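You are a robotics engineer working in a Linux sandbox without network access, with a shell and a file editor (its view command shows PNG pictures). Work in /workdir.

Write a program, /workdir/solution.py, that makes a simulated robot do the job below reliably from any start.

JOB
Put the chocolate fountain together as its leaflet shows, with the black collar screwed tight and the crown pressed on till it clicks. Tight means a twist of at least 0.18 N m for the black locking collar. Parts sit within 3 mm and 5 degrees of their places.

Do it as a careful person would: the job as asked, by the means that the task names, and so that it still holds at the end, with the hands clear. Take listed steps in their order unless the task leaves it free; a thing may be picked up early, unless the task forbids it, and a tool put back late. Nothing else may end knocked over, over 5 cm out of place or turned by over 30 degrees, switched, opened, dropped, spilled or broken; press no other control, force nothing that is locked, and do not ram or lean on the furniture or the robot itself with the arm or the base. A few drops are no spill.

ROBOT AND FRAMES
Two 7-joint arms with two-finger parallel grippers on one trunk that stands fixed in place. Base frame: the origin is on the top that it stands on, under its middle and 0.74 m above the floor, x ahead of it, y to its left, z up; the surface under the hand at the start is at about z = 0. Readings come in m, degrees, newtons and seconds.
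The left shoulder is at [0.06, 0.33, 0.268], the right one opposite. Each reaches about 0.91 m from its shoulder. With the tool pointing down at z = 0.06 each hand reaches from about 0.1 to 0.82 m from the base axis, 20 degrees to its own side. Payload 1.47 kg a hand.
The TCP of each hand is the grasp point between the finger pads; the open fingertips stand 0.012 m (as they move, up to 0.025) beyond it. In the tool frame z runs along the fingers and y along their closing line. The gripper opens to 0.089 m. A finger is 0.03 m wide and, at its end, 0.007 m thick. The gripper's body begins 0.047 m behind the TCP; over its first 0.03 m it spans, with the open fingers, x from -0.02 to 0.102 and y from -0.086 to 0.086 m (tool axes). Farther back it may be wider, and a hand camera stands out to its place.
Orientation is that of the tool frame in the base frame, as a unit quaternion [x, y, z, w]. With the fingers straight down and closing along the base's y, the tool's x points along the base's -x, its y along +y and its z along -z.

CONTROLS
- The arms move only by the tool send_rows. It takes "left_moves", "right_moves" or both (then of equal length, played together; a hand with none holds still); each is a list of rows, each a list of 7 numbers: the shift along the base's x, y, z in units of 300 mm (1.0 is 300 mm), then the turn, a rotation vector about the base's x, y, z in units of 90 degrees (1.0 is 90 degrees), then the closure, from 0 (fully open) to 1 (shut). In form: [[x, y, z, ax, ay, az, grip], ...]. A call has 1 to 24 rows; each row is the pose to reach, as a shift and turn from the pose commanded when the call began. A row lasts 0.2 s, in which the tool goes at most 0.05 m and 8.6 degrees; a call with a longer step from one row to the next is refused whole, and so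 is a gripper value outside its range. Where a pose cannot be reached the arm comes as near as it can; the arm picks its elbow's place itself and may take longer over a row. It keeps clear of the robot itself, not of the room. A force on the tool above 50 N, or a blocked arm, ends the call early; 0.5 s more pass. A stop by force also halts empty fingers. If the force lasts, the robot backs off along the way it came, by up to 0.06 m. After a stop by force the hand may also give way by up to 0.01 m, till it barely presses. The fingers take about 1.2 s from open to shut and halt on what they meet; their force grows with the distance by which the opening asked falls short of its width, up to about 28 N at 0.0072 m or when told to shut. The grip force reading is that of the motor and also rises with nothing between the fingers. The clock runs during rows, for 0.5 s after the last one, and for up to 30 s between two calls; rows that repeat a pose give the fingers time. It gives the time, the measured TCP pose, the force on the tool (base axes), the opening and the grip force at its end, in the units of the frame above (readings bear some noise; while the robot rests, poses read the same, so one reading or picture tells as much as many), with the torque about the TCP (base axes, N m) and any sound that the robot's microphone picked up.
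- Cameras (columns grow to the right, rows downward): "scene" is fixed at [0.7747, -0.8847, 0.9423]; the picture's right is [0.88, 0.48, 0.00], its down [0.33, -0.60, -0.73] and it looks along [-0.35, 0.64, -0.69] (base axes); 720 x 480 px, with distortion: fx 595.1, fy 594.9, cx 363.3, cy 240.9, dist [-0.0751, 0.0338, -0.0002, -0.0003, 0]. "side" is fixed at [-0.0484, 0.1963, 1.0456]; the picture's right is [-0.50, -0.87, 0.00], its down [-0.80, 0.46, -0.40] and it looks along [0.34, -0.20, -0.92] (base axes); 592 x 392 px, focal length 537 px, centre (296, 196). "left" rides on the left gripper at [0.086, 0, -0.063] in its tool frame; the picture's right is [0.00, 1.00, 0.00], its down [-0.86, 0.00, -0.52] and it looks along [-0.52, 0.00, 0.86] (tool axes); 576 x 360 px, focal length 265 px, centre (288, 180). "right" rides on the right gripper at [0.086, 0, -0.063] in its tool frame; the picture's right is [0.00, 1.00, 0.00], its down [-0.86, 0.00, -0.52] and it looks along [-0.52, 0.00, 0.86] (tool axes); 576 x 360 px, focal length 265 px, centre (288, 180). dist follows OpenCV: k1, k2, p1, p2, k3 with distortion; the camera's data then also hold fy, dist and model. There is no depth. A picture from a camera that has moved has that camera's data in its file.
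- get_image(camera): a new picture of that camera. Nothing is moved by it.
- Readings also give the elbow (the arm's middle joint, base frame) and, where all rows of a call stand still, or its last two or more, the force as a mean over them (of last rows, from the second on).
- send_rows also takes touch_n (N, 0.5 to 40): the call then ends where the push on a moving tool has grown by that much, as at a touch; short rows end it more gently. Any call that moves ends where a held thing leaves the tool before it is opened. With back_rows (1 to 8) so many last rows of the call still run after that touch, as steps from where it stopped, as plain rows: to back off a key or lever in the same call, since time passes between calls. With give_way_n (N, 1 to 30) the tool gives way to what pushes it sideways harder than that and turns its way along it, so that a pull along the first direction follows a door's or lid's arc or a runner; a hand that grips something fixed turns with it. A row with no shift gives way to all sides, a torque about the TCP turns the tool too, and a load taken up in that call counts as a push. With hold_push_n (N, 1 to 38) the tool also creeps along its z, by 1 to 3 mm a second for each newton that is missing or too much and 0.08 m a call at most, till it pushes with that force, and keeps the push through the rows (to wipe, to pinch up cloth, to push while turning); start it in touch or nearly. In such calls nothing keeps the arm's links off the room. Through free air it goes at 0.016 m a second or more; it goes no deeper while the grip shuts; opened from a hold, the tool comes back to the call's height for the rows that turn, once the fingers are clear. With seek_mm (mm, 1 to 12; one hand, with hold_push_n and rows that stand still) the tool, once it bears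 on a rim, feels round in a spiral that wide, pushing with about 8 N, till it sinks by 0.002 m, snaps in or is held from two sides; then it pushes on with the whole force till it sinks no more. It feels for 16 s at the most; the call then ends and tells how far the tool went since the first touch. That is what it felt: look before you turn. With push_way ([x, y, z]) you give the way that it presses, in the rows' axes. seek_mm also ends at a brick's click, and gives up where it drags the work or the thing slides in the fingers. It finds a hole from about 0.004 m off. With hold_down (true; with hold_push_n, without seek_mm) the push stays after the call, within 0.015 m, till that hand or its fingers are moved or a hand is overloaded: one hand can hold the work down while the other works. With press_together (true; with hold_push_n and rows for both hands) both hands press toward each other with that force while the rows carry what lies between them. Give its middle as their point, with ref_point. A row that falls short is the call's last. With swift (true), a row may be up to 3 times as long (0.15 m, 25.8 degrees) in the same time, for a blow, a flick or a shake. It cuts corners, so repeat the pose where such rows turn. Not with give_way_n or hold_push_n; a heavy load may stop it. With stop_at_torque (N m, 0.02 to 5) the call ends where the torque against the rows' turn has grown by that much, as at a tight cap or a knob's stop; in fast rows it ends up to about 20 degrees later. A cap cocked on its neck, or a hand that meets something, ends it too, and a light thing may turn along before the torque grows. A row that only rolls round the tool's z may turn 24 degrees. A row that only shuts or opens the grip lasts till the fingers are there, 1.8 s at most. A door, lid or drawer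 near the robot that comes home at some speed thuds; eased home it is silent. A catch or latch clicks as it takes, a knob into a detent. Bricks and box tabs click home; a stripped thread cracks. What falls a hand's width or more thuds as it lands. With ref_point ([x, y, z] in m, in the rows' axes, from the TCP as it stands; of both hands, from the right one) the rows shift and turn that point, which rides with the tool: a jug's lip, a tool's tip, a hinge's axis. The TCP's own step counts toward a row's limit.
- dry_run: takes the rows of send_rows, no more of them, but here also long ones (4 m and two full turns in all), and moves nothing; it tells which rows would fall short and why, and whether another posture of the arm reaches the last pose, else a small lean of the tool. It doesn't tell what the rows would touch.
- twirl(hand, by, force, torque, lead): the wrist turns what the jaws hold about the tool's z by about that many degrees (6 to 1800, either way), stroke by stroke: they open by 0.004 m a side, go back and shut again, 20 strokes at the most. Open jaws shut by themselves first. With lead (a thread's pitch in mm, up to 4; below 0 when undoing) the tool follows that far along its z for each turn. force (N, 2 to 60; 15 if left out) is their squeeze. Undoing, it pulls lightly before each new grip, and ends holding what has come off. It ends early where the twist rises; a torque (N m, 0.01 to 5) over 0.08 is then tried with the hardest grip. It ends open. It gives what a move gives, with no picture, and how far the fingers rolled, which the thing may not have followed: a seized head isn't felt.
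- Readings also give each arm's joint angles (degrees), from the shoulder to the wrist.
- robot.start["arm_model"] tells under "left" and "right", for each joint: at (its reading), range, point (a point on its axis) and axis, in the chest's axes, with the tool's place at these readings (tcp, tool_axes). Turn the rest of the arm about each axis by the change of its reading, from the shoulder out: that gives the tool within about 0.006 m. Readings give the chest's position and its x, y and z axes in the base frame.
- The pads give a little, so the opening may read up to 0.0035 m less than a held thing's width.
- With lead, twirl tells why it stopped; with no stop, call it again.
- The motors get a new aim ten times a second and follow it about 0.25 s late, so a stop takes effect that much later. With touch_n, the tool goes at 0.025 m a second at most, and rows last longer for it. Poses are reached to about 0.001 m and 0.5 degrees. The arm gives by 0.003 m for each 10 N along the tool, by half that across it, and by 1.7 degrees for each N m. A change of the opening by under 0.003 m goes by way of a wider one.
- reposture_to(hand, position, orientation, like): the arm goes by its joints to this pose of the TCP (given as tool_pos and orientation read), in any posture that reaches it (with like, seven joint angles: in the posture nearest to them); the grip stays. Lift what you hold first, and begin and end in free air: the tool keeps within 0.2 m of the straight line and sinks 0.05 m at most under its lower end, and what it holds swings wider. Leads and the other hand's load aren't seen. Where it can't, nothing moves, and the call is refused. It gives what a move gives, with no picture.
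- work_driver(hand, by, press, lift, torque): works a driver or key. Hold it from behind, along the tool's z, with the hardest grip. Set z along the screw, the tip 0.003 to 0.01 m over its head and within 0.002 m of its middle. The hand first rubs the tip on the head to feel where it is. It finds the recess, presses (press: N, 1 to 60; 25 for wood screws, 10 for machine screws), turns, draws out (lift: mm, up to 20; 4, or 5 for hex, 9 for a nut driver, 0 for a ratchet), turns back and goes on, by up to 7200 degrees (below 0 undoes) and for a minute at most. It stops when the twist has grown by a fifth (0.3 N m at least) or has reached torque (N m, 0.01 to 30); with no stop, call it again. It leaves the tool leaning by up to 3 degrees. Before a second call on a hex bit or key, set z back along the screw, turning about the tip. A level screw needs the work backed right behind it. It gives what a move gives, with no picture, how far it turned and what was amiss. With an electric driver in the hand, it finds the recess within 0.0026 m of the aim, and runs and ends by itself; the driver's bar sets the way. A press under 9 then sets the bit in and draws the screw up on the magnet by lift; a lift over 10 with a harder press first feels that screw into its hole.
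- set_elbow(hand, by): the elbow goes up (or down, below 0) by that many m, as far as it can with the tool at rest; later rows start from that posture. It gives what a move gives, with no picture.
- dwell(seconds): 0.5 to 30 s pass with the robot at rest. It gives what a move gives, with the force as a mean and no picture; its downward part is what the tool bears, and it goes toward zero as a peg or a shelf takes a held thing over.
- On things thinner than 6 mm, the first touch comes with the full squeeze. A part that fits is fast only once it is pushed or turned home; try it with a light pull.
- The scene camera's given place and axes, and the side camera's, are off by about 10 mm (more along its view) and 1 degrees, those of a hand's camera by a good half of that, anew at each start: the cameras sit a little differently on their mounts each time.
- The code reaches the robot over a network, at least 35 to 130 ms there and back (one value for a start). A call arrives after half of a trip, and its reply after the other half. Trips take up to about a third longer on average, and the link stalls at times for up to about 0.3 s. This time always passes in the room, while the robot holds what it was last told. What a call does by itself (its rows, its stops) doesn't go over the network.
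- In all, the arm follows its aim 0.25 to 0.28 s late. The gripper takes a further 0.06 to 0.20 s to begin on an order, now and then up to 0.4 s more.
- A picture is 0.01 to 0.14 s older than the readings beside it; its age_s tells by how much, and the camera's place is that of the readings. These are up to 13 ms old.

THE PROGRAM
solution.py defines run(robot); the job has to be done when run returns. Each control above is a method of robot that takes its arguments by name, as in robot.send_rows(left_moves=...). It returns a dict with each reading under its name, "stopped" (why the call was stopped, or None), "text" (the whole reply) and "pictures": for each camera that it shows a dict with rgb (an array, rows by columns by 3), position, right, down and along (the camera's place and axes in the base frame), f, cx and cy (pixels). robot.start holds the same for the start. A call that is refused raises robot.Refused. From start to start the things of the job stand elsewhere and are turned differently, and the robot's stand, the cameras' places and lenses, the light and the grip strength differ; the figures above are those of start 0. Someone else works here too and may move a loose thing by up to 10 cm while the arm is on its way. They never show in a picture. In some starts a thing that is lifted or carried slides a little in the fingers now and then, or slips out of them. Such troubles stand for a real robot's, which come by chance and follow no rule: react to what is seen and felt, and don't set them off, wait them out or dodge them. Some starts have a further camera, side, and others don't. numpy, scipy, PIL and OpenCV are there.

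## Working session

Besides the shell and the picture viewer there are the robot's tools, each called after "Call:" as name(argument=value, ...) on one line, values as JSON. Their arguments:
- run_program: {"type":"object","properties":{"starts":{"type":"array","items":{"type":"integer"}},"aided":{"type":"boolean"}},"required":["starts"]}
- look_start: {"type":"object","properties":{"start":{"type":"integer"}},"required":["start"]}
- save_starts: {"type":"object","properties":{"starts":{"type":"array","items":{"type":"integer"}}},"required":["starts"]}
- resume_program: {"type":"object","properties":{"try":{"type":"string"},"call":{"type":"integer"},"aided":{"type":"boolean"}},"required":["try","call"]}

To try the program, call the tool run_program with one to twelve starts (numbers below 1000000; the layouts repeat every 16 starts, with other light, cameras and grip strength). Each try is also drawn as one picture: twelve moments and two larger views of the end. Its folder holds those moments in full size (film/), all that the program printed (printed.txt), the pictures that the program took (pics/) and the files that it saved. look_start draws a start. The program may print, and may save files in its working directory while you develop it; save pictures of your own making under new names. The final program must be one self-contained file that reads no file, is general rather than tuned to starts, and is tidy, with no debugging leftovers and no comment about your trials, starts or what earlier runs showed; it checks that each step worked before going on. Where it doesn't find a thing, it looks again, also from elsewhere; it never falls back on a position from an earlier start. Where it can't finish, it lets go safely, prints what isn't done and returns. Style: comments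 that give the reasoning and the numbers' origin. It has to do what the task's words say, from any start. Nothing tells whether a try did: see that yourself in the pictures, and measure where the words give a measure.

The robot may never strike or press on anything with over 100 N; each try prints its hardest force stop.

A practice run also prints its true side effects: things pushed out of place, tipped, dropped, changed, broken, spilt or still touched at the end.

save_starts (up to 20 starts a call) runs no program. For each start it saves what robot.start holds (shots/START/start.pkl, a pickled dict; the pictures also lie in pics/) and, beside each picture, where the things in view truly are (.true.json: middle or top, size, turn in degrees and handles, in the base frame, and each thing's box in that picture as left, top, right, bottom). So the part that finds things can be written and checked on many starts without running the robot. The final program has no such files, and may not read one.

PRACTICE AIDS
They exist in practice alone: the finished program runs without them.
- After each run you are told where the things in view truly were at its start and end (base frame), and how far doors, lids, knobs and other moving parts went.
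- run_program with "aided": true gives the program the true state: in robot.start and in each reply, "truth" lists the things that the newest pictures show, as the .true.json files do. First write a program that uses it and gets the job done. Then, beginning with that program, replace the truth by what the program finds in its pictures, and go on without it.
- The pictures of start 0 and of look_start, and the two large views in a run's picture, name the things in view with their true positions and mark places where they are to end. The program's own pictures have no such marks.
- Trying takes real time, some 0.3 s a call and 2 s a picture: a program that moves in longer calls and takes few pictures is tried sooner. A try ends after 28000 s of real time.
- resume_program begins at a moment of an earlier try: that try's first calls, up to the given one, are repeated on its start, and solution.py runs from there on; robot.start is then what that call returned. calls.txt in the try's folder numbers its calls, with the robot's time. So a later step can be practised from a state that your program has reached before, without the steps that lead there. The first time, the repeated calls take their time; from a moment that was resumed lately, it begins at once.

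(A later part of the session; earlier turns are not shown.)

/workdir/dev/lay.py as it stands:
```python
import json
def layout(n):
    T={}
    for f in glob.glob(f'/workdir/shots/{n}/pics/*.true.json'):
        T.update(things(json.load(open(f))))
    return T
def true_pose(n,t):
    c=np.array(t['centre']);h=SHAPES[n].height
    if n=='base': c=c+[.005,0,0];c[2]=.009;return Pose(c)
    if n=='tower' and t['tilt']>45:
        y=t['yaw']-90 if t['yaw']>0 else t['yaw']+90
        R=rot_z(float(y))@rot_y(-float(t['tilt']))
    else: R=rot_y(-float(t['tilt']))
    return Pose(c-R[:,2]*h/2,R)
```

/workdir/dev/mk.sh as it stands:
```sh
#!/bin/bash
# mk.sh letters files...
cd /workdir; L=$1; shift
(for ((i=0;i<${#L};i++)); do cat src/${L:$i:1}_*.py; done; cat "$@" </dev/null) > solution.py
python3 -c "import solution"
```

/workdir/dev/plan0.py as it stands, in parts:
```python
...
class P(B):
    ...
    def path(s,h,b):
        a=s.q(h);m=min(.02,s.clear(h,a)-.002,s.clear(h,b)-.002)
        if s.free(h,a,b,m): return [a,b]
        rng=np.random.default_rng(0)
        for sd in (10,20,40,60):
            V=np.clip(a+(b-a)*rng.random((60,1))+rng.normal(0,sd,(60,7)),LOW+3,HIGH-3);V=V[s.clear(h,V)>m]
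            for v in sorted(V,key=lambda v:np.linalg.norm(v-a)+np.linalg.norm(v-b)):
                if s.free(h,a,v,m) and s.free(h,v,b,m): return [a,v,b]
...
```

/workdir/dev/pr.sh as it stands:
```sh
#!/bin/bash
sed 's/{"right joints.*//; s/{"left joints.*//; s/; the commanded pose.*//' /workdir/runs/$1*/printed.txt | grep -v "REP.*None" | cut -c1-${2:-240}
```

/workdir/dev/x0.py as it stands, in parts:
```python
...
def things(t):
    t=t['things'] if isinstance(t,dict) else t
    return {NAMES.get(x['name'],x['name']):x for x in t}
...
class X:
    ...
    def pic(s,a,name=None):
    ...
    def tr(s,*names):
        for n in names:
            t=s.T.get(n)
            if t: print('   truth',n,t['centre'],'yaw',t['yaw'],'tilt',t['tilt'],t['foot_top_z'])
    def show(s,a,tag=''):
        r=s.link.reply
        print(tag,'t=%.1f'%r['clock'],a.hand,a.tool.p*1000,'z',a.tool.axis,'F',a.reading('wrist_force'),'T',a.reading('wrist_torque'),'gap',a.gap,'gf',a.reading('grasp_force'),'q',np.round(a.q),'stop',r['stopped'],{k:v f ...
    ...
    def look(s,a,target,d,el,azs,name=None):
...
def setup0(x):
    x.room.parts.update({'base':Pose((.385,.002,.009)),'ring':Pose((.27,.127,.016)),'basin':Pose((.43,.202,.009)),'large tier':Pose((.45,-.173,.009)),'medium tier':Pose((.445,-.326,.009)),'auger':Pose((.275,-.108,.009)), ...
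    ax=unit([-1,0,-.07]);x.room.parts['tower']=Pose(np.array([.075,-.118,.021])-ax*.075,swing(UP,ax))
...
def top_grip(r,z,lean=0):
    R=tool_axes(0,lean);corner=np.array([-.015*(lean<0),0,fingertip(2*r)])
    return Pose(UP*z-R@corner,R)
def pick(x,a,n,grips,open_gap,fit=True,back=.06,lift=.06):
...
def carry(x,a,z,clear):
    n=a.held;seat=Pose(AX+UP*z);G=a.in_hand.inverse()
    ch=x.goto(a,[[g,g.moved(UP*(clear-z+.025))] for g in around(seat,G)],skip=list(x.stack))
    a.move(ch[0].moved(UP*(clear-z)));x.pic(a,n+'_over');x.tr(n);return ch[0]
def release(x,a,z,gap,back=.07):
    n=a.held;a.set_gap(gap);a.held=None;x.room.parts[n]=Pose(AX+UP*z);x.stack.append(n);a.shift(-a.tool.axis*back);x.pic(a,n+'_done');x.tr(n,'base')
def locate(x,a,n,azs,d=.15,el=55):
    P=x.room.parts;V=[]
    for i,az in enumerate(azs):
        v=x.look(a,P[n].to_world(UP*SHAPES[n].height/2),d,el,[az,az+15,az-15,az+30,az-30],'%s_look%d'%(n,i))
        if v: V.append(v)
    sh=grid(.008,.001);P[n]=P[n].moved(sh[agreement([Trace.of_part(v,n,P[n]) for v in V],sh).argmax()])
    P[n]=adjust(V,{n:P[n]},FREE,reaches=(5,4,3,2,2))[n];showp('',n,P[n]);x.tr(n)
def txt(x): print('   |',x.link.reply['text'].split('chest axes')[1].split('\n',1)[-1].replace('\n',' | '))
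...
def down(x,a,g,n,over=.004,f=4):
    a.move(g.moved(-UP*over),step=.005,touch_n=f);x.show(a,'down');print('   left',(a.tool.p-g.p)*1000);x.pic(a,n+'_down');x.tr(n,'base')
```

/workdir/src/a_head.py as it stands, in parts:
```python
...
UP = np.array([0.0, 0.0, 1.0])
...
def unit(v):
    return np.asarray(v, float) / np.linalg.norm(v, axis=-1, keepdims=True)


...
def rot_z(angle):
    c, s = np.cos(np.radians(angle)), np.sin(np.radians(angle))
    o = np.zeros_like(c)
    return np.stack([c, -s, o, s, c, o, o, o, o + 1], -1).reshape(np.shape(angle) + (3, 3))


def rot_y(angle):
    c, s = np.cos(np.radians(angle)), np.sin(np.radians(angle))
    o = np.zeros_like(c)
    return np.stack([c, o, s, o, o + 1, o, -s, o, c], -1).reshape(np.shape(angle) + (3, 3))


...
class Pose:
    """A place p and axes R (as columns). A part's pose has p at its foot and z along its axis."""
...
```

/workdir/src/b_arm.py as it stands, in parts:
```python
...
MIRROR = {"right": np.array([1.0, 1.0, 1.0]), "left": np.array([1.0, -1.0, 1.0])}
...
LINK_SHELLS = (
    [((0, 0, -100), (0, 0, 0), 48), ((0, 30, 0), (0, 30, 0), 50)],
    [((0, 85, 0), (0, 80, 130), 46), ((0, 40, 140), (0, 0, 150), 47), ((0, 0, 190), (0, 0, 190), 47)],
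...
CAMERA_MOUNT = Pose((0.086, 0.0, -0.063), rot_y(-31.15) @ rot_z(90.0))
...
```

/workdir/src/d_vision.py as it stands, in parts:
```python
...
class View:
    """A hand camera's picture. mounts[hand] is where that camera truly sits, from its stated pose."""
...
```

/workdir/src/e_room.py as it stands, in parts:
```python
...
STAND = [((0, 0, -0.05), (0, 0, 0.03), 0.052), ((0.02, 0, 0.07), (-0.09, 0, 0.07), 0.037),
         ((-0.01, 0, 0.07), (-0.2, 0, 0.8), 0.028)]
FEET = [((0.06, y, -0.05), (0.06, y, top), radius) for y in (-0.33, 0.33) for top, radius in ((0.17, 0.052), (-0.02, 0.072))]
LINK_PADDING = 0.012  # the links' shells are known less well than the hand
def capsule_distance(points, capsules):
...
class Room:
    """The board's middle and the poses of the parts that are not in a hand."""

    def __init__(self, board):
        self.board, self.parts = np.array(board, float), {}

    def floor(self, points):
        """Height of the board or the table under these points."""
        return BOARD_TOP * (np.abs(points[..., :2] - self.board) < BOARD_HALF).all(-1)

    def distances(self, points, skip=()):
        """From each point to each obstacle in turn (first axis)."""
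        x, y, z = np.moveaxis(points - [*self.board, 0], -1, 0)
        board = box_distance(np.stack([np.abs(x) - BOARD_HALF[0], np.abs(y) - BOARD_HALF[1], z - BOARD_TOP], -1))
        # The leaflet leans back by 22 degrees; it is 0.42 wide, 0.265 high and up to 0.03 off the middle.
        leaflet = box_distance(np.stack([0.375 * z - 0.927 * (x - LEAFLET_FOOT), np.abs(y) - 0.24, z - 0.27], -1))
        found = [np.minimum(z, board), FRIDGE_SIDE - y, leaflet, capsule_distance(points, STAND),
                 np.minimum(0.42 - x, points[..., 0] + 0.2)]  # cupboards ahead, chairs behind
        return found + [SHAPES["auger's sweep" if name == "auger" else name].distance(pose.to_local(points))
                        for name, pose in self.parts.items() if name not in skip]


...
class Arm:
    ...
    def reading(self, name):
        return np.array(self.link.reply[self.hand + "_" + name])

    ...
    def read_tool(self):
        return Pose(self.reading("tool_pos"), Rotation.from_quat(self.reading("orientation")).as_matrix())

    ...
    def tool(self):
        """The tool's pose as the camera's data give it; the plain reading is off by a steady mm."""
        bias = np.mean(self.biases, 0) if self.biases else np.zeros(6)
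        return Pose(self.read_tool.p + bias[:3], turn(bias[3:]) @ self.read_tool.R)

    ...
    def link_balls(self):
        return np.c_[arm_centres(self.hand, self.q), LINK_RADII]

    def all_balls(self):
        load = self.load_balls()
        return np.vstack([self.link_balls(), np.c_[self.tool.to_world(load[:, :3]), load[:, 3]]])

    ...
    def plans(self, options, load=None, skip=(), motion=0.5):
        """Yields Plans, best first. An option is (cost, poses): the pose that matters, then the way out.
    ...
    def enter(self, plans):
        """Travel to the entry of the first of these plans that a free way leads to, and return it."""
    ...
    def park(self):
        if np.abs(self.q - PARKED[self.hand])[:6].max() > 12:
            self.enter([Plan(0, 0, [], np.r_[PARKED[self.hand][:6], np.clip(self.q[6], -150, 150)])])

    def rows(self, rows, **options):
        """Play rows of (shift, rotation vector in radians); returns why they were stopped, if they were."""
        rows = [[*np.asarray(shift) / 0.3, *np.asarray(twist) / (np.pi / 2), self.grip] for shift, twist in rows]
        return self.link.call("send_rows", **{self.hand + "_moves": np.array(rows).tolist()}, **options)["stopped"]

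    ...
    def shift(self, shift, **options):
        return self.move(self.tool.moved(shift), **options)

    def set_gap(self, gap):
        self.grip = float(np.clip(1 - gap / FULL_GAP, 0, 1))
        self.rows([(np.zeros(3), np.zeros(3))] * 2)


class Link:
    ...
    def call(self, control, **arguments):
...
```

View /workdir/dev/v.png

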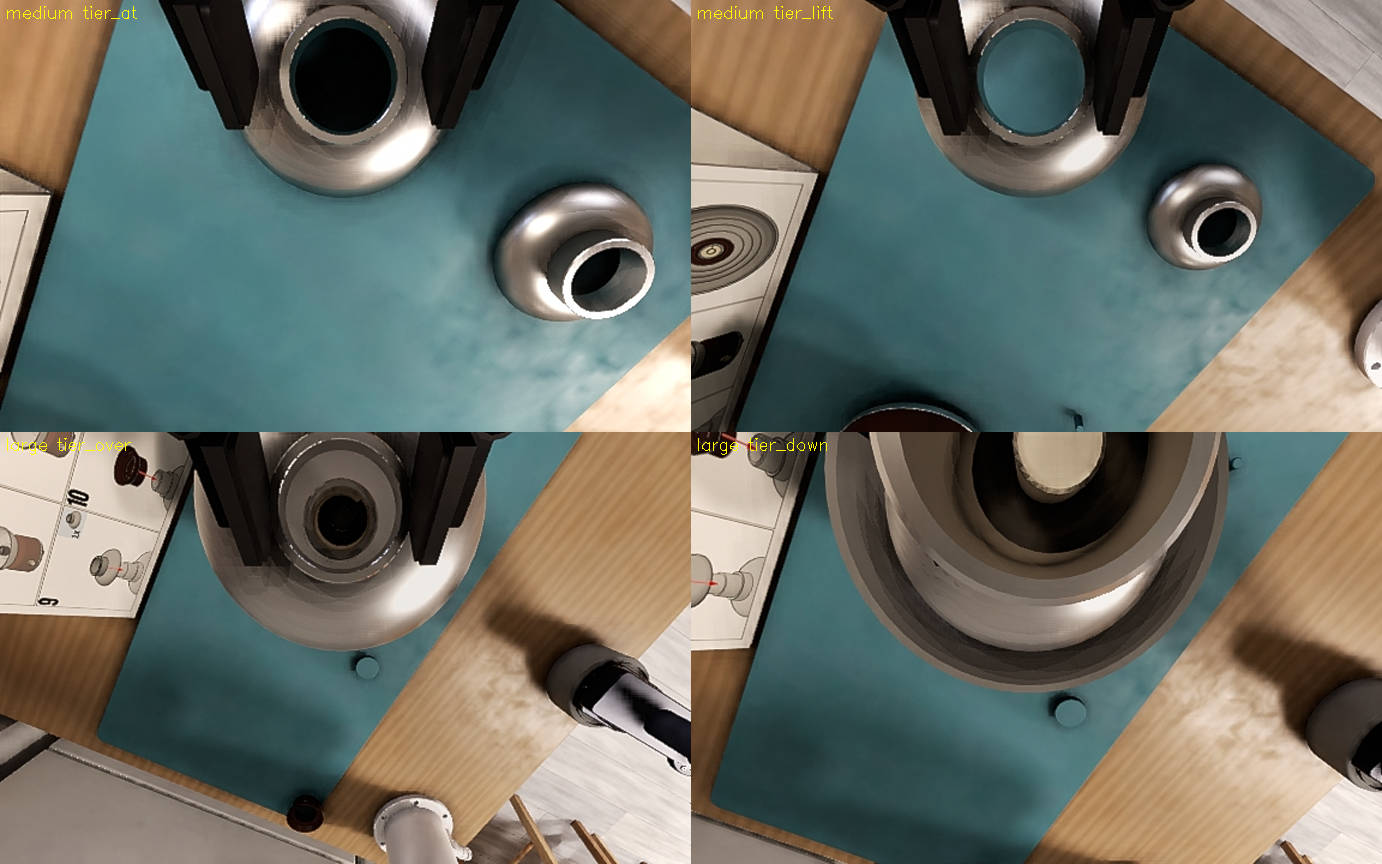

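```bash
cd /workdir; cat > dev/x8.py <<'E'
AX=np.array([.3843,.0027,0])
def run(robot):
    x=X(robot);setup0(x);R,L=x.arms['right'],x.arms['left'];P=x.room.parts
    for n,z in (('ring',.084),('basin',.09),('collar',.093),('auger',.109),('tower',.093),('large tier',.1225)): P[n]=Pose(AX+UP*z)
    x.stack=['base','ring','basin','collar','auger','tower','large tier']
    a=R;x.pic(R);x.pic(L)
    for n,z,r,h,lean in (('medium tier',.161,.0227,.030,-20),('small tier',.198,.0202,.028,0)):
        locate(x,a,n,(0,),d=.17,el=55)
        P[n]=Pose([*P[n].p[:2],.009])
        pick(x,a,n,[top_grip(r,h-.011,lean)],2*r+.016,lift=.03)
        g=carry(x,a,z,.235);down(x,a,g,n,over=.012);release(x,a,z,2*r+.016,.07)
    R.park();a=L;n='crown'
    locate(x,a,n,(0,90),d=.17,el=55);P[n]=Pose([*P[n].p[:2],.009])
    pick(x,a,n,[top_grip(.0269,.006,0)],.072,lift=.03)
    g=carry(x,a,.231,.25)
    x.look(R,AX+UP*.24,.13,10,[90],'crown_side')
    down(x,a,g,n,over=.012,f=3);x.pic(R,'crown_side1')
    for i in range(10):
        a.rows([(-UP*.0015,np.zeros(3))]*3);x.show(a,'press');txt(x);x.pic(R,'crown_p%d'%i);x.tr('crown','tower')
        if a.reading('wrist_force')[2]>30: break
    a.set_gap(.072);x.pic(R,'crown_open');x.tr('crown','tower')
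    a.shift(UP*.08)
    for i,(d,el,az) in enumerate(((.15,20,60),(.2,30,120),(.22,10,30),(.15,70,90))): x.look(R,AX+UP*.19,d,el,[az],'final%d'%i) if i<3 else 0
E
dev/mk.sh abcde dev/x0.py dev/x8.py
```

```text
(no output)
```

Call:
resume_program(try="013_start0", call=209, aided=true)

```text
start 0: the program crashed; ended at 409 s after 40 calls; force stops 0; side effects: choc small is still touched; picture: runs/014_start0/film.png
truly, at the start (base frame, m): red sealing ring middle [0.27, 0.127, 0.019], turned -90.0 degrees; steel chocolate basin middle [0.43, 0.202, 0.026], turned -90.0 degrees; cream auger middle [0.275, -0.108, 0.073], turned -90.0 degrees; stepped steel tower middle [0.075, -0.118, 0.021], turned 91.0 degrees; large steel tier middle [0.45, -0.173, 0.025], turned -90.0 degrees; medium steel tier middle [0.445, -0.326, 0.024], turned -90.0 degrees; small steel tier middle [0.3, -0.313, 0.023], turned -90.0 degrees; black locking collar middle [0.195, 0.092, 0.012], turned 161.0 degrees; brown crown cup middle [0.231, 0.368, 0.021], turned -109.0 degrees; chocolate fountain base middle [0.38, 0.002, 0.069], turned -90.0 degrees; chocolate fountain leaflet middle [0.644, 0.002, 0.133], turned -90.0 degrees; teal fountain board middle [0.375, 0.002, 0.011], turned -90.0 degrees
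truly, at the end (base frame, m): steel chocolate basin middle [0.385, 0.003, 0.106], turned -139.0 degrees; cream auger middle [0.383, 0.002, 0.173], turned -105.0 degrees; stepped steel tower middle [0.067, -0.119, 0.022], turned 90.0 degrees; large steel tier middle [0.384, 0.002, 0.111], turned -71.0 degrees; medium steel tier middle [0.383, 0.003, 0.127], turned -82.0 degrees; small steel tier middle [0.637, -0.301, 0.288], turned -85.0 degrees; black locking collar middle [0.384, 0.002, 0.1], turned 87.0 degrees; brown crown cup middle [0.231, 0.368, 0.021], turned -109.0 degrees; chocolate fountain leaflet middle [0.644, 0.002, 0.133], turned -90.0 degrees
 dt 1.6 [  55.  -28.  -49.  151.   40.   18. -153.] -> [  79.  -39.  -61.  151.   83.  -23. -154.] got [  75.  -35.  -58.  151.   82.  -19. -151.] None
small tier at t=402.4 right [ 302.5  -313.55   50.38] z [-0.01 -0.   -1.  ] F [ 0.   0.3 -0.9] T [-0.03  0.    0.02] gap 0.0568 gf 0.0 q [ 110.  -47.  -86.  153.  116.  -55. -149.] stop None {"right joints allow a turn about the tool's z of": [360.0, -30.0]}
closed t=404.1 right [ 302.51 -313.46   50.45] z [-0.01 -0.   -1.  ] F [-0.9  0.3  2.4] T [ 0.    0.01 -0.03] gap 0.0408 gf 27.6 q [ 110.  -47.  -86.  153.  116.  -55. -149.] stop None {"right joints allow a turn about the tool's z of": [360.0, -30.0]}
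   truth small tier [0.301, -0.314, 0.023] yaw -90.0 tilt 0 [0.009, 0.037]
lifted t=405.6 right [ 302.73 -312.47   80.42] z [-0.01 -0.   -1.  ] F [ 0.5 -0.1 -0.4] T [ 0.01 -0.01  0.03] gap 0.0408 gf 27.3 q [ 106.  -49.  -80.  151.  121.  -59. -152.] stop None {"right joints allow a turn about the tool's z of": [360.0, -30.0]}
   truth small tier [0.302, -0.313, 0.053] yaw -90.0 tilt 0 [0.039, 0.067]
   fit prior small tier [ 301.91 -311.62   52.9 ] axis [-0. -0.  1.] tilt 0.1
   fit inhand small tier [ 301.25 -314.01   52.56] axis [0.04 0.   1.  ] tilt 2.4
Traceback (most recent call last):
  File "solution.py", line 922, in run
    g=carry(x,a,z,.235);down(x,a,g,n,over=.012);release(x,a,z,2*r+.016,.07)
  File "solution.py", line 889, in carry
    ch=x.goto(a,[[g,g.moved(UP*(clear-z+.025))] for g in around(seat,G)],skip=list(x.stack))
  File "solution.py", line 839, in goto
    return a.enter(a.plans([(0,c) for c in cands],a.load_balls(gap),skip)).tools
           ~~~~~~~^^^^^^^^^^^^^^^^^^^^^^^^^^^^^^^^^^^^^^^^^^^^^^^^^^^^^^^^
  File "solution.py", line 700, in enter
    self.travel(route)
    ~~~~~~~~~~~^^^^^^^
  File "solution.py", line 755, in travel
    reply = self.link.call("reposture_to", hand=self.hand, position=p.tolist(), like=q.tolist(),
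  File "solution.py", line 857, in _logged
    r=_call(self,control,**k)
  File "solution.py", line 801, in call
    raise Trouble("%s was refused: %s" % (control, refusal)) from None
<run_path>.Trouble: reposture_to was refused: it found no way there; nothing moved
```

```bash
cd /workdir; dev/pr.sh 014 200 | head -24; grep REP runs/014*/printed.txt | cut -c1-200
```

```text
   fit  medium tier [ 446.2  -326.09   24.  ] axis [-0.01  0.01  1.  ] tilt 0.9
   truth medium tier [0.445, -0.326, 0.024] yaw -90.0 tilt 0 [0.009, 0.039]
medium tier at t=366.1 right [ 442.33 -321.41   55.33] z [-0.24  0.24 -0.94] F [0.  0.  0.1] T [0.   0.   0.02] gap 0.0615 gf 0.0 q [ -23.   12.   18.  133.   12.   51. -148.] stop None 
closed t=367.8 right [ 441.95 -321.36   55.12] z [-0.24  0.24 -0.94] F [-0.3 -0.3  0.9] T [ 0.    0.03 -0.03] gap 0.0463 gf 27.1 q [ -23.   12.   18.  133.   12.   51. -148.] stop None 
   truth medium tier [0.445, -0.326, 0.024] yaw -90.0 tilt 0 [0.009, 0.039]
lifted t=369.3 right [ 442.38 -321.79   85.51] z [-0.24  0.24 -0.94] F [-0.8 -0.1 -1. ] T [-0.01 -0.01 -0.01] gap 0.0463 gf 27.5 q [ -23.    8.   18.  132.   12.   56. -148.] stop None 
   truth medium tier [0.446, -0.326, 0.054] yaw -90.0 tilt 0 [0.039, 0.069]
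   fit prior medium tier [ 446.96 -326.47   54.38] axis [-0.  0.  1.] tilt 0.0
   fit inhand medium tier [ 447.02 -325.73   54.35] axis [-0.01  0.01  1.  ] tilt 0.7
   truth medium tier [0.383, 0.003, 0.25] yaw -86.0 tilt 2 [0.232, 0.268]
down t=385.8 right [378.97   7.25 194.55] z [-0.25  0.26 -0.93] F [0.3 0.6 0.4] T [ 0.    0.01 -0.01] gap 0.0455 gf 25.8 q [   3.    3.   35.  121.   22.   60. -108.] stop None 
   left [ -0.9    0.89 -12.66]
   truth medium tier [0.383, 0.003, 0.162] yaw -84.0 tilt 3 [0.144, 0.18]
   truth base [0.379, 0.003, 0.069] yaw -93.0 tilt 0 [0.009, 0.129]
   truth medium tier [0.383, 0.003, 0.127] yaw -82.0 tilt 0 [0.112, 0.143]
   truth base [0.379, 0.003, 0.069] yaw -93.0 tilt 0 [0.009, 0.129]
   fit  small tier [ 300.99 -312.58   23.14] axis [-0.02 -0.01  1.  ] tilt 1.4
   truth small tier [0.3, -0.313, 0.023] yaw -90.0 tilt 0 [0.009, 0.037]
small tier at t=402.4 right [ 302.5  -313.55   50.38] z [-0.01 -0.   -1.  ] F [ 0.   0.3 -0.9] T [-0.03  0.    0.02] gap 0.0568 gf 0.0 q [ 110.  -47.  -86.  153.  116.  -55. -149.] stop None 
closed t=404.1 right [ 302.51 -313.46   50.45] z [-0.01 -0.   -1.  ] F [-0.9  0.3  2.4] T [ 0.    0.01 -0.03] gap 0.0408 gf 27.6 q [ 110.  -47.  -86.  153.  116.  -55. -149.] stop None 
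   truth small tier [0.301, -0.314, 0.023] yaw -90.0 tilt 0 [0.009, 0.037]
lifted t=405.6 right [ 302.73 -312.47   80.42] z [-0.01 -0.   -1.  ] F [ 0.5 -0.1 -0.4] T [ 0.01 -0.01  0.03] gap 0.0408 gf 27.3 q [ 106.  -49.  -80.  151.  121.  -59. -152.] stop None 
   truth small tier [0.302, -0.313, 0.053] yaw -90.0 tilt 0 [0.039, 0.067]
   fit prior small tier [ 301.91 -311.62   52.9 ] axis [-0. -0.  1.] tilt 0.1
  REP right dt 8.1 [ -23.    9.   44.  124.   46.   69. -123.] -> [ -38.   -6.   34.  109.   21.   40. -147.] got [ -32.   -5.   29.  109.   20.   40. -147.] None
  REP right dt 5.9 [ -23.    8.   18.  132.   12.   56. -148.] -> [  -4.    1.   26.  116.   19.   71. -119.] got [  -8.    2.   30.  116.   19.   71. -119.] None
  REP right dt 2.0 [  -8.    2.   30.  116.   19.   71. -119.] -> [ -21.   -4.   25.   93.   15.   55. -132.] got [ -16.   -4.   20.   93.   15.   55. -132.] None
  REP right dt 2.2 [ -16.   -4.   20.   93.   15.   55. -132.] -> [   6.   -2.   30.  108.   22.   78. -104.] got [   1.   -2.   34.  108.   22.   78. -104.] None
  REP right dt 1.6 [  55.  -28.  -49.  151.   40.   18. -153.] -> [  79.  -39.  -61.  151.   83.  -23. -154.] got [  75.  -35.  -58.  151.   82.  -19. -151.] None
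```

View /workdir/runs/014_start0/film.png

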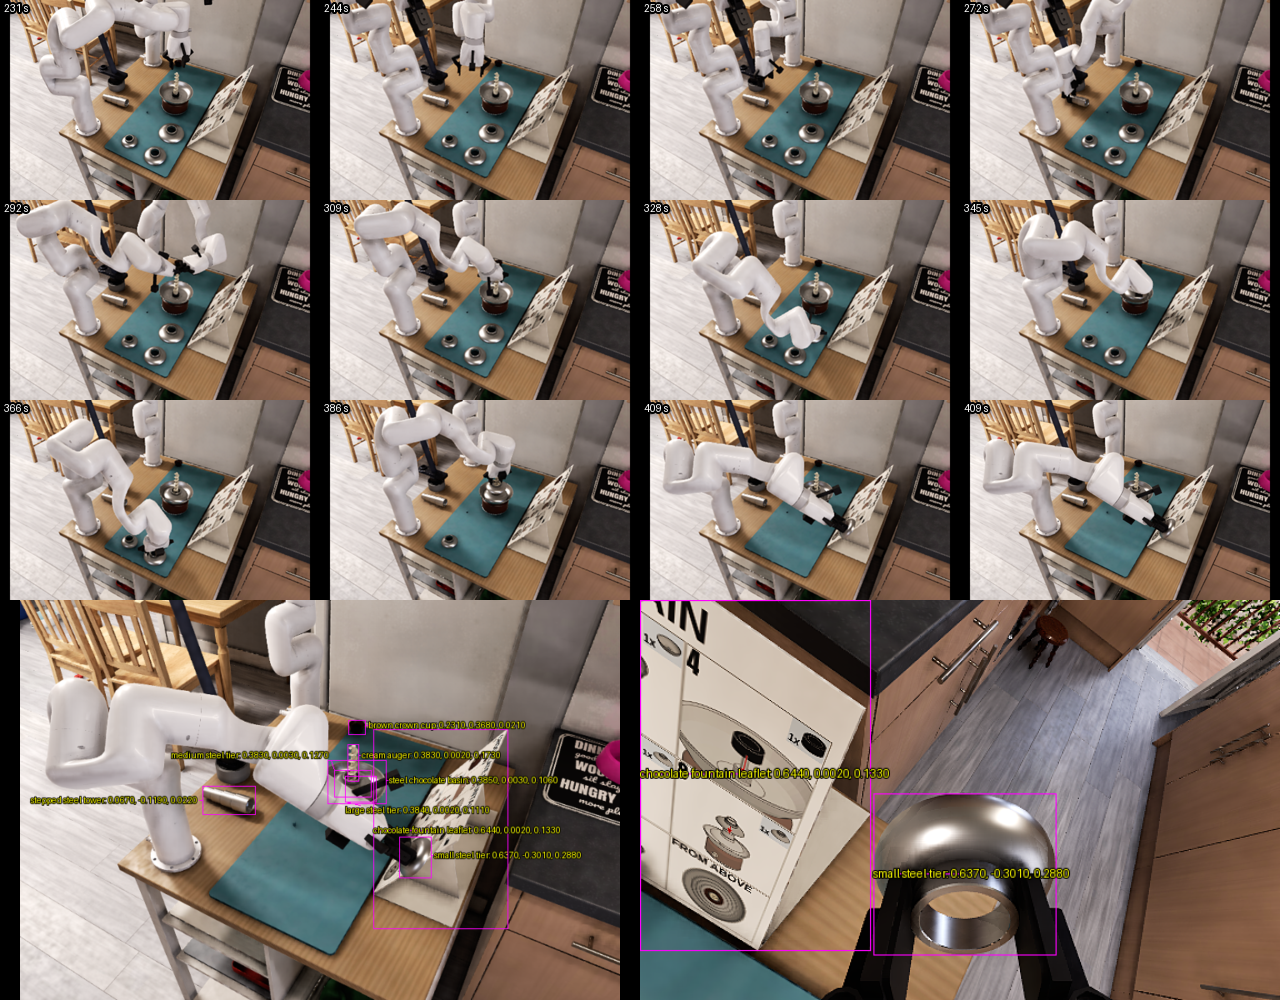

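```bash
cd /workdir; python3 - <<'E'
import cv2,numpy as np
I=[cv2.resize(cv2.imread(f'shots/{n}/pics/000_scene.png'),(375,250),interpolation=cv2.INTER_AREA) for n in range(16)]
cv2.imwrite('dev/v.png',np.vstack([np.hstack(I[i:i+4]) for i in range(0,16,4)]))
E
python3 - <<'E'
import sys;sys.path.insert(0,'/workdir/dev');from util import *
exec(src(*'abcde'));exec(open('/workdir/dev/x0.py').read());exec(open('/workdir/dev/lay.py').read())
for n in range(16):
    T=layout(n);print(n,T['board']['centre'][:2],*['%s %s %d'%(k[:2],T[k]['centre'],T[k]['tilt']) if k in T else k+' ?' for k in ('collar','crown','small tier','tower')])
E
```

```text
0 [0.375, 0.002] co [0.195, 0.092, 0.012] 17 cr [0.231, 0.368, 0.021] 0 sm [0.3, -0.313, 0.023] 0 to [0.075, -0.118, 0.021] 94
1 [0.325, 0.052] co [0.041, 0.209, 0.008] 0 cr [0.187, 0.067, 0.021] 0 sm [0.15, -0.178, 0.021] 11 to [0.026, -0.071, 0.021] 94
2 [0.325, 0.002] co [0.163, 0.369, 0.017] 0 cr [0.045, 0.174, 0.012] 0 sm [0.182, -0.356, 0.023] 0 to [0.123, 0.012, 0.075] 0
3 [0.375, 0.002] co [0.125, 0.075, 0.008] 0 cr [0.203, 0.355, 0.019] 22 sm [0.195, -0.189, 0.021] 10 to [0.212, -0.014, 0.084] 0
4 [0.375, 0.002] co [0.168, -0.025, 0.008] 0 cr [0.126, 0.157, 0.012] 0 sm [0.227, -0.359, 0.023] 0 to [0.074, -0.204, 0.021] 94
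5 [0.375, 0.002] co [0.156, 0.125, 0.008] 0 cr [0.217, 0.326, 0.021] 0 sm [0.217, -0.331, 0.023] 0 to [0.09, -0.206, 0.022] 94
6 [0.375, 0.052] co [0.169, 0.104, 0.008] 0 cr [0.229, 0.401, 0.021] 0 sm [0.197, -0.18, 0.021] 11 to [0.106, -0.118, 0.022] 94
7 [0.375, 0.002] co [0.179, 0.179, 0.008] 0 cr [0.224, 0.333, 0.021] 0 sm [0.2, -0.281, 0.021] 11 to [0.064, -0.172, 0.021] 94
8 [0.375, 0.052] co [0.2, 0.393, 0.013] 21 cr [0.2, 0.293, 0.018] 20 sm [0.218, -0.307, 0.023] 0 to [0.071, -0.163, 0.022] 94
9 [0.375, 0.002] co [0.184, 0.144, 0.008] 0 cr [0.213, 0.299, 0.021] 0 sm [0.189, -0.071, 0.02] 9 to [0.109, -0.118, 0.022] 94
10 [0.375, 0.002] co [0.143, 0.046, 0.008] 0 cr [0.234, 0.352, 0.021] 0 sm [0.215, -0.36, 0.023] 3 to [0.233, -0.217, 0.084] 0
11 [0.375, -0.048] co [0.123, 0.106, 0.008] 0 cr [0.196, 0.253, 0.017] 16 sm [0.181, -0.057, 0.019] 8 to [0.252, -0.38, 0.084] 0
12 [0.375, 0.002] co [0.166, -0.017, 0.008] 0 cr [0.219, 0.238, 0.021] 0 sm [0.197, -0.281, 0.021] 10 to [0.078, -0.073, 0.021] 94
13 [0.375, 0.002] co [0.245, 0.23, 0.017] 0 cr [0.239, 0.369, 0.021] 0 sm [0.234, -0.319, 0.023] 0 to [0.066, -0.183, 0.022] 94
14 [0.325, 0.052] co [0.109, 0.066, 0.008] 0 cr [0.151, 0.254, 0.019] 21 sm [0.185, -0.287, 0.023] 0 to [0.033, -0.141, 0.021] 94
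15 [0.375, -0.048] co [0.155, -0.133, 0.008] 0 cr [0.172, 0.056, 0.012] 0 sm [0.238, -0.375, 0.023] 0 to [0.221, -0.245, 0.084] 0
```

View /workdir/dev/v.png

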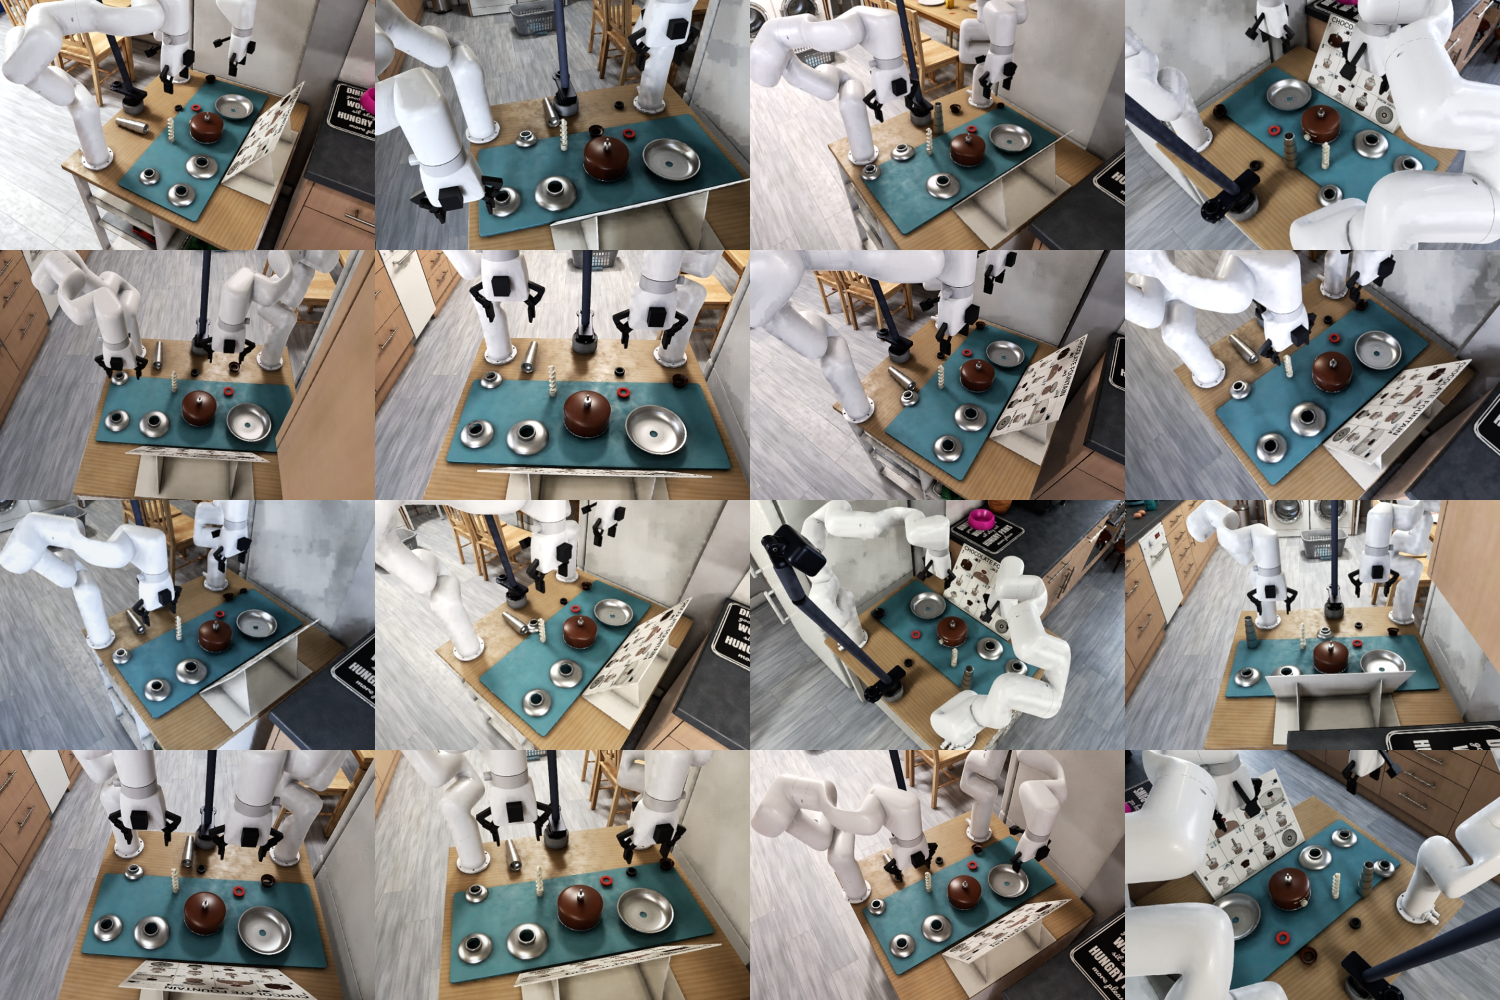

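```bash
cd /workdir; df -h . | tail -1; python3 - <<'E'
import re
s=open('src/e_room.py').read()
s=s.replace('''    """The board's middle and the poses of the parts that are not in a hand."""

    def __init__(self, board):
        self.board, self.parts = np.array(board, float), {}
''','''    """The board's middle and the poses of the parts that are not in a hand."""

    def __init__(self, board):
        self.board, self.parts = np.array(board, float), {}
        self.unknown = 0.0  # up to this height things may stand that have not been found
''').replace("found = [np.minimum(z, board), FRIDGE","found = [np.minimum(z - self.unknown, board), FRIDGE")
open('src/e_room.py','w').write(s)
E
cat > dev/x9.py <<'E'
def viewpoints(room, target, distance, elevation, unlike, seed):
    chance = np.random.default_rng(seed)
    heading, side, lean, across, upward = chance.uniform((0, -25, -70, -0.3, -0.3), (360, 25, 60, 0.3, 0.05), (900, 5)).T
    axes = rot_z(heading + 90) @ rot_y(side) @ rot_z(-90.0) @ rot_y(180 - lean)
    sights = (axes @ CAMERA_MOUNT.R @ unit(np.c_[across, upward, np.ones(900)])[..., None])[..., 0]
    costs = 4 * np.abs(np.degrees(np.arcsin(-sights[:, 2])) - elevation) + 60 * np.hypot(across, upward)
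    for eye in unlike:
        costs += 4 * np.maximum(55 - np.degrees(np.arccos(sights @ unit(target - eye))), 0)
    line = target - sights[:, None] * np.linspace(0.04, distance, 12)[:, None]
    costs += 200 * (np.min([capsule_distance(line, STAND + FEET)], 0).min(1) < 0.015)
    places = target - sights * distance - axes @ CAMERA_MOUNT.p
    return [(costs[i], [Pose(places[i], axes[i])]) for i in np.argsort(costs)[:350]]
def run(robot):
    x=X(robot,(.325,-.048));x.room.unknown=.17;D=[];T={}
    def pic(a,tag):
        r=x.link.call('get_image',camera=a.hand);p=r['pictures'][a.hand];T.update(things(r['truth']))
        v=View(p,a.hand,a.gap,[],x.mounts)
        a.biases.append(np.r_[v.tool.p-a.read_tool.p,Rotation.from_matrix(v.tool.R@a.read_tool.R.T).as_rotvec()])
        p=dict(p);p['rgb']=cv2.imencode('.png',p['rgb'])[1]
        D.append(dict(tag=tag,pic=p,hand=a.hand,gap=a.gap,truth=dict(T),balls=np.vstack([a.link_balls(),a.other.all_balls()]),read=(a.read_tool.p,a.read_tool.R),q=a.q))
        print(tag,a.hand,'t %.0f'%x.link.reply['clock'],v.eye.p,v.eye.axis,np.round(a.q),flush=True)
        return v
    def look(a,tag,target,d,el,unlike=()):
        try: a.enter(a.plans(viewpoints(x.room,np.array(target),d,el,unlike,len(D))))
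        except Trouble as e: print(tag,e);return
        return pic(a,tag)
    for h in ('left','right'):
        a=x.arms[h];a.other.park();m=MIRROR[h];x.room.unknown=.17
        for t in ((.42,-.28,0),(.12,-.2,0),(.33,.03,0)): look(a,'survey',t*m,.42,80)
        b=T['board']['centre'];x.room.board=np.array(b[:2])
        U=[]
        for i in range(3):
            v=look(a,'base',(b[0]+.01,b[1],.09),.26,50,U)
            if v: U.append(v.eye.p)
    pickle.dump(D,open('views.pkl','wb'))
E
dev/mk.sh abcde dev/x0.py dev/x9.py; sed -i 's/return {.pictures.:{camera:p}}/return {"pictures":{camera:p},"truth":s.truth}/; s/s.r\[.text.\]=..;s.n=0/s.r["text"]="";s.n=0;import json,glob;s.truth=sum([json.load(open(f))["things"] for f in glob.glob("\/workdir\/shots\/%d\/pics\/*.true.json"%n)],[])/' dev/fake.py; for n in 0 1 11; do python3 dev/fake.py $n 2>&1 | tail -14 | cut -c1-150; done
```

```text
/dev/vda        252G  1.7G   80G   3% /
survey the left arm finds no free way
survey the left arm finds no free way
survey the left arm finds no free way
Traceback (most recent call last):
  File "/workdir/dev/fake.py", line 30, in <module>
    t=time.time();f=Fake(int(sys.argv[1]) if len(sys.argv)>1 else 0);S.run(f);print('calls',f.n,'time',time.time()-t)
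                                                                     ~~~~~^^^
  File "/workdir/solution.py", line 942, in run
    b=T['board']['centre'];x.room.board=np.array(b[:2])
      ~^^^^^^^^^
KeyError: 'board'
survey the left arm finds no free way
survey the left arm finds no free way
survey the left arm finds no free way
Traceback (most recent call last):
  File "/workdir/dev/fake.py", line 30, in <module>
    t=time.time();f=Fake(int(sys.argv[1]) if len(sys.argv)>1 else 0);S.run(f);print('calls',f.n,'time',time.time()-t)
                                                                     ~~~~~^^^
  File "/workdir/solution.py", line 942, in run
    b=T['board']['centre'];x.room.board=np.array(b[:2])
      ~^^^^^^^^^
KeyError: 'board'
survey the left arm finds no free way
survey the left arm finds no free way
survey the left arm finds no free way
Traceback (most recent call last):
  File "/workdir/dev/fake.py", line 30, in <module>
    t=time.time();f=Fake(int(sys.argv[1]) if len(sys.argv)>1 else 0);S.run(f);print('calls',f.n,'time',time.time()-t)
                                                                     ~~~~~^^^
  File "/workdir/solution.py", line 942, in run
    b=T['board']['centre'];x.room.board=np.array(b[:2])
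      ~^^^^^^^^^
KeyError: 'board'
```

```bash
cd /workdir; python3 - <<'E'
s=open('src/b_arm.py').read()
s=s.replace("    [((0, 0, -100), (0, 0, 0), 48), ((0, 30, 0), (0, 30, 0), 50)],","    [((0, 0, 0), (0, 30, 0), 50)],")
open('src/b_arm.py','w').write(s)
s=open('src/e_room.py').read()
s=s.replace("for top, radius in ((0.17, 0.052), (-0.02, 0.072))]","for top, radius in ((0.22, 0.052), (-0.02, 0.072))]")
open('src/e_room.py','w').write(s)
E
dev/mk.sh abcde dev/x0.py dev/x9.py;for n in 0 1 11; do python3 dev/fake.py $n 2>&1 | tail -14 | cut -c1-150; done
```

```text
survey left t 0 [0.46 0.22 0.42] [ 0.01  0.12 -0.99] [  29.   16.  -30.   82.   15.  111. -152.]
survey left t 0 [0.19 0.16 0.42] [-0.06  0.05 -1.  ] [ -11.  -40.   18.  136.   28.  111. -140.]
survey left t 0 [0.29 0.03 0.42] [ 0.29 -0.14 -0.95] [  -8.  -19.   34.  118.   35.   82. -140.]
base left t 0 [ 0.22 -0.04  0.3 ] [ 0.62  0.13 -0.77] [  -3.  -18.   55.  126.    8.   61. -120.]
base left t 0 [ 0.56 -0.01  0.29] [-0.67  0.14 -0.73] [ 1. 17. 34. 97.  7. 78.  4.]
base left t 0 [0.37 0.18 0.29] [-0.12 -0.64 -0.76] [ -1. -33.  35. 143.  30.  57.  84.]
survey right t 0 [ 0.38 -0.21  0.41] [ 0.01 -0.23 -0.97] [ -12.  -12.   11.  113.   15.   96. -124.]
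survey right t 0 [ 0.17 -0.15  0.41] [-0.17 -0.17 -0.97] [  30.  -17.    5.  123.   13.  114. -152.]
survey right t 0 [ 0.27 -0.    0.41] [ 0.27  0.03 -0.96] [  40.   -3.    2.  103.   13.   89. -136.]
base right t 0 [0.3  0.16 0.27] [ 0.34 -0.58 -0.74] [ 62.   9.  -3. 104. -10.  73. -60.]
base right t 0 [0.54 0.08 0.28] [-0.55 -0.27 -0.79] [ 57.  24. -12.  83.  -2.  85.  36.]
base right t 0 [ 0.41 -0.17  0.28] [ 0.01  0.57 -0.82] [ 29.   7.  -3. 108.  16.  77. 140.]
calls 27 time 5.690655469894409
survey left t 0 [0.46 0.22 0.42] [ 0.01  0.12 -0.99] [  29.   16.  -30.   82.   15.  111. -152.]
survey left t 0 [0.19 0.16 0.42] [-0.06  0.05 -1.  ] [ -11.  -40.   18.  136.   28.  111. -140.]
survey left t 0 [0.29 0.03 0.42] [ 0.29 -0.14 -0.95] [  -8.  -19.   34.  118.   35.   82. -140.]
base left t 0 [0.17 0.01 0.3 ] [ 0.62  0.13 -0.77] [   1.  -39.   50.  138.   23.   66. -132.]
base left t 0 [0.51 0.04 0.29] [-0.67  0.14 -0.73] [-20.   2.  49. 113.  14.  76.  -4.]
base left t 0 [0.31 0.2  0.31] [-0.06 -0.77 -0.63] [-15. -45.  35. 142.  45.  79.  88.]
survey right t 0 [ 0.38 -0.21  0.41] [ 0.01 -0.23 -0.97] [ -12.  -12.   11.  113.   15.   96. -124.]
survey right t 0 [ 0.17 -0.15  0.41] [-0.17 -0.17 -0.97] [  30.  -17.    5.  123.   13.  114. -152.]
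survey right t 0 [ 0.27 -0.    0.41] [ 0.27  0.03 -0.96] [  40.   -3.    2.  103.   13.   89. -136.]
base right t 0 [0.25 0.21 0.27] [ 0.34 -0.58 -0.74] [ 61.  13.   5.  98. -11.  76. -52.]
base right t 0 [0.49 0.13 0.28] [-0.55 -0.27 -0.79] [59. 25. -5. 81. -3. 87. 44.]
base right t 0 [ 0.4  -0.11  0.28] [-0.41  0.51 -0.76] [ 50.  -5.  -8. 120.  11.  73. 100.]
calls 27 time 5.403654098510742
survey left t 0 [0.46 0.22 0.42] [ 0.01  0.12 -0.99] [  29.   16.  -30.   82.   15.  111. -152.]
survey left t 0 [0.19 0.16 0.42] [-0.06  0.05 -1.  ] [ -11.  -40.   18.  136.   28.  111. -140.]
survey left t 0 [0.29 0.03 0.42] [ 0.29 -0.14 -0.95] [  -8.  -19.   34.  118.   35.   82. -140.]
base left t 0 [ 0.22 -0.09  0.3 ] [ 0.62  0.13 -0.77] [  22.   -2.   39.  118.   -8.   62. -104.]
base left t 0 [ 0.56 -0.06  0.29] [-0.67  0.14 -0.73] [14. 21. 26. 89.  7. 79.  8.]
base left t 0 [0.37 0.13 0.29] [-0.12 -0.64 -0.76] [ -0. -26.  40. 138.  28.  54.  92.]
survey right t 0 [ 0.38 -0.21  0.41] [ 0.01 -0.23 -0.97] [ -12.  -12.   11.  113.   15.   96. -124.]
survey right t 0 [ 0.17 -0.15  0.41] [-0.17 -0.17 -0.97] [  30.  -17.    5.  123.   13.  114. -152.]
survey right t 0 [ 0.27 -0.    0.41] [ 0.27  0.03 -0.96] [  40.   -3.    2.  103.   13.   89. -136.]
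base right t 0 [0.27 0.09 0.28] [ 0.4  -0.47 -0.78] [ 48.  12.   7. 100.  -8.  83. -96.]
base right t 0 [0.54 0.03 0.28] [-0.55 -0.27 -0.79] [44. 16.  0. 94. -7. 82. 36.]
base right t 0 [ 0.45 -0.21  0.28] [-0.41  0.51 -0.76] [ 47.  -9. -18. 122.   7.  75.  88.]
calls 26 time 6.586827993392944
```

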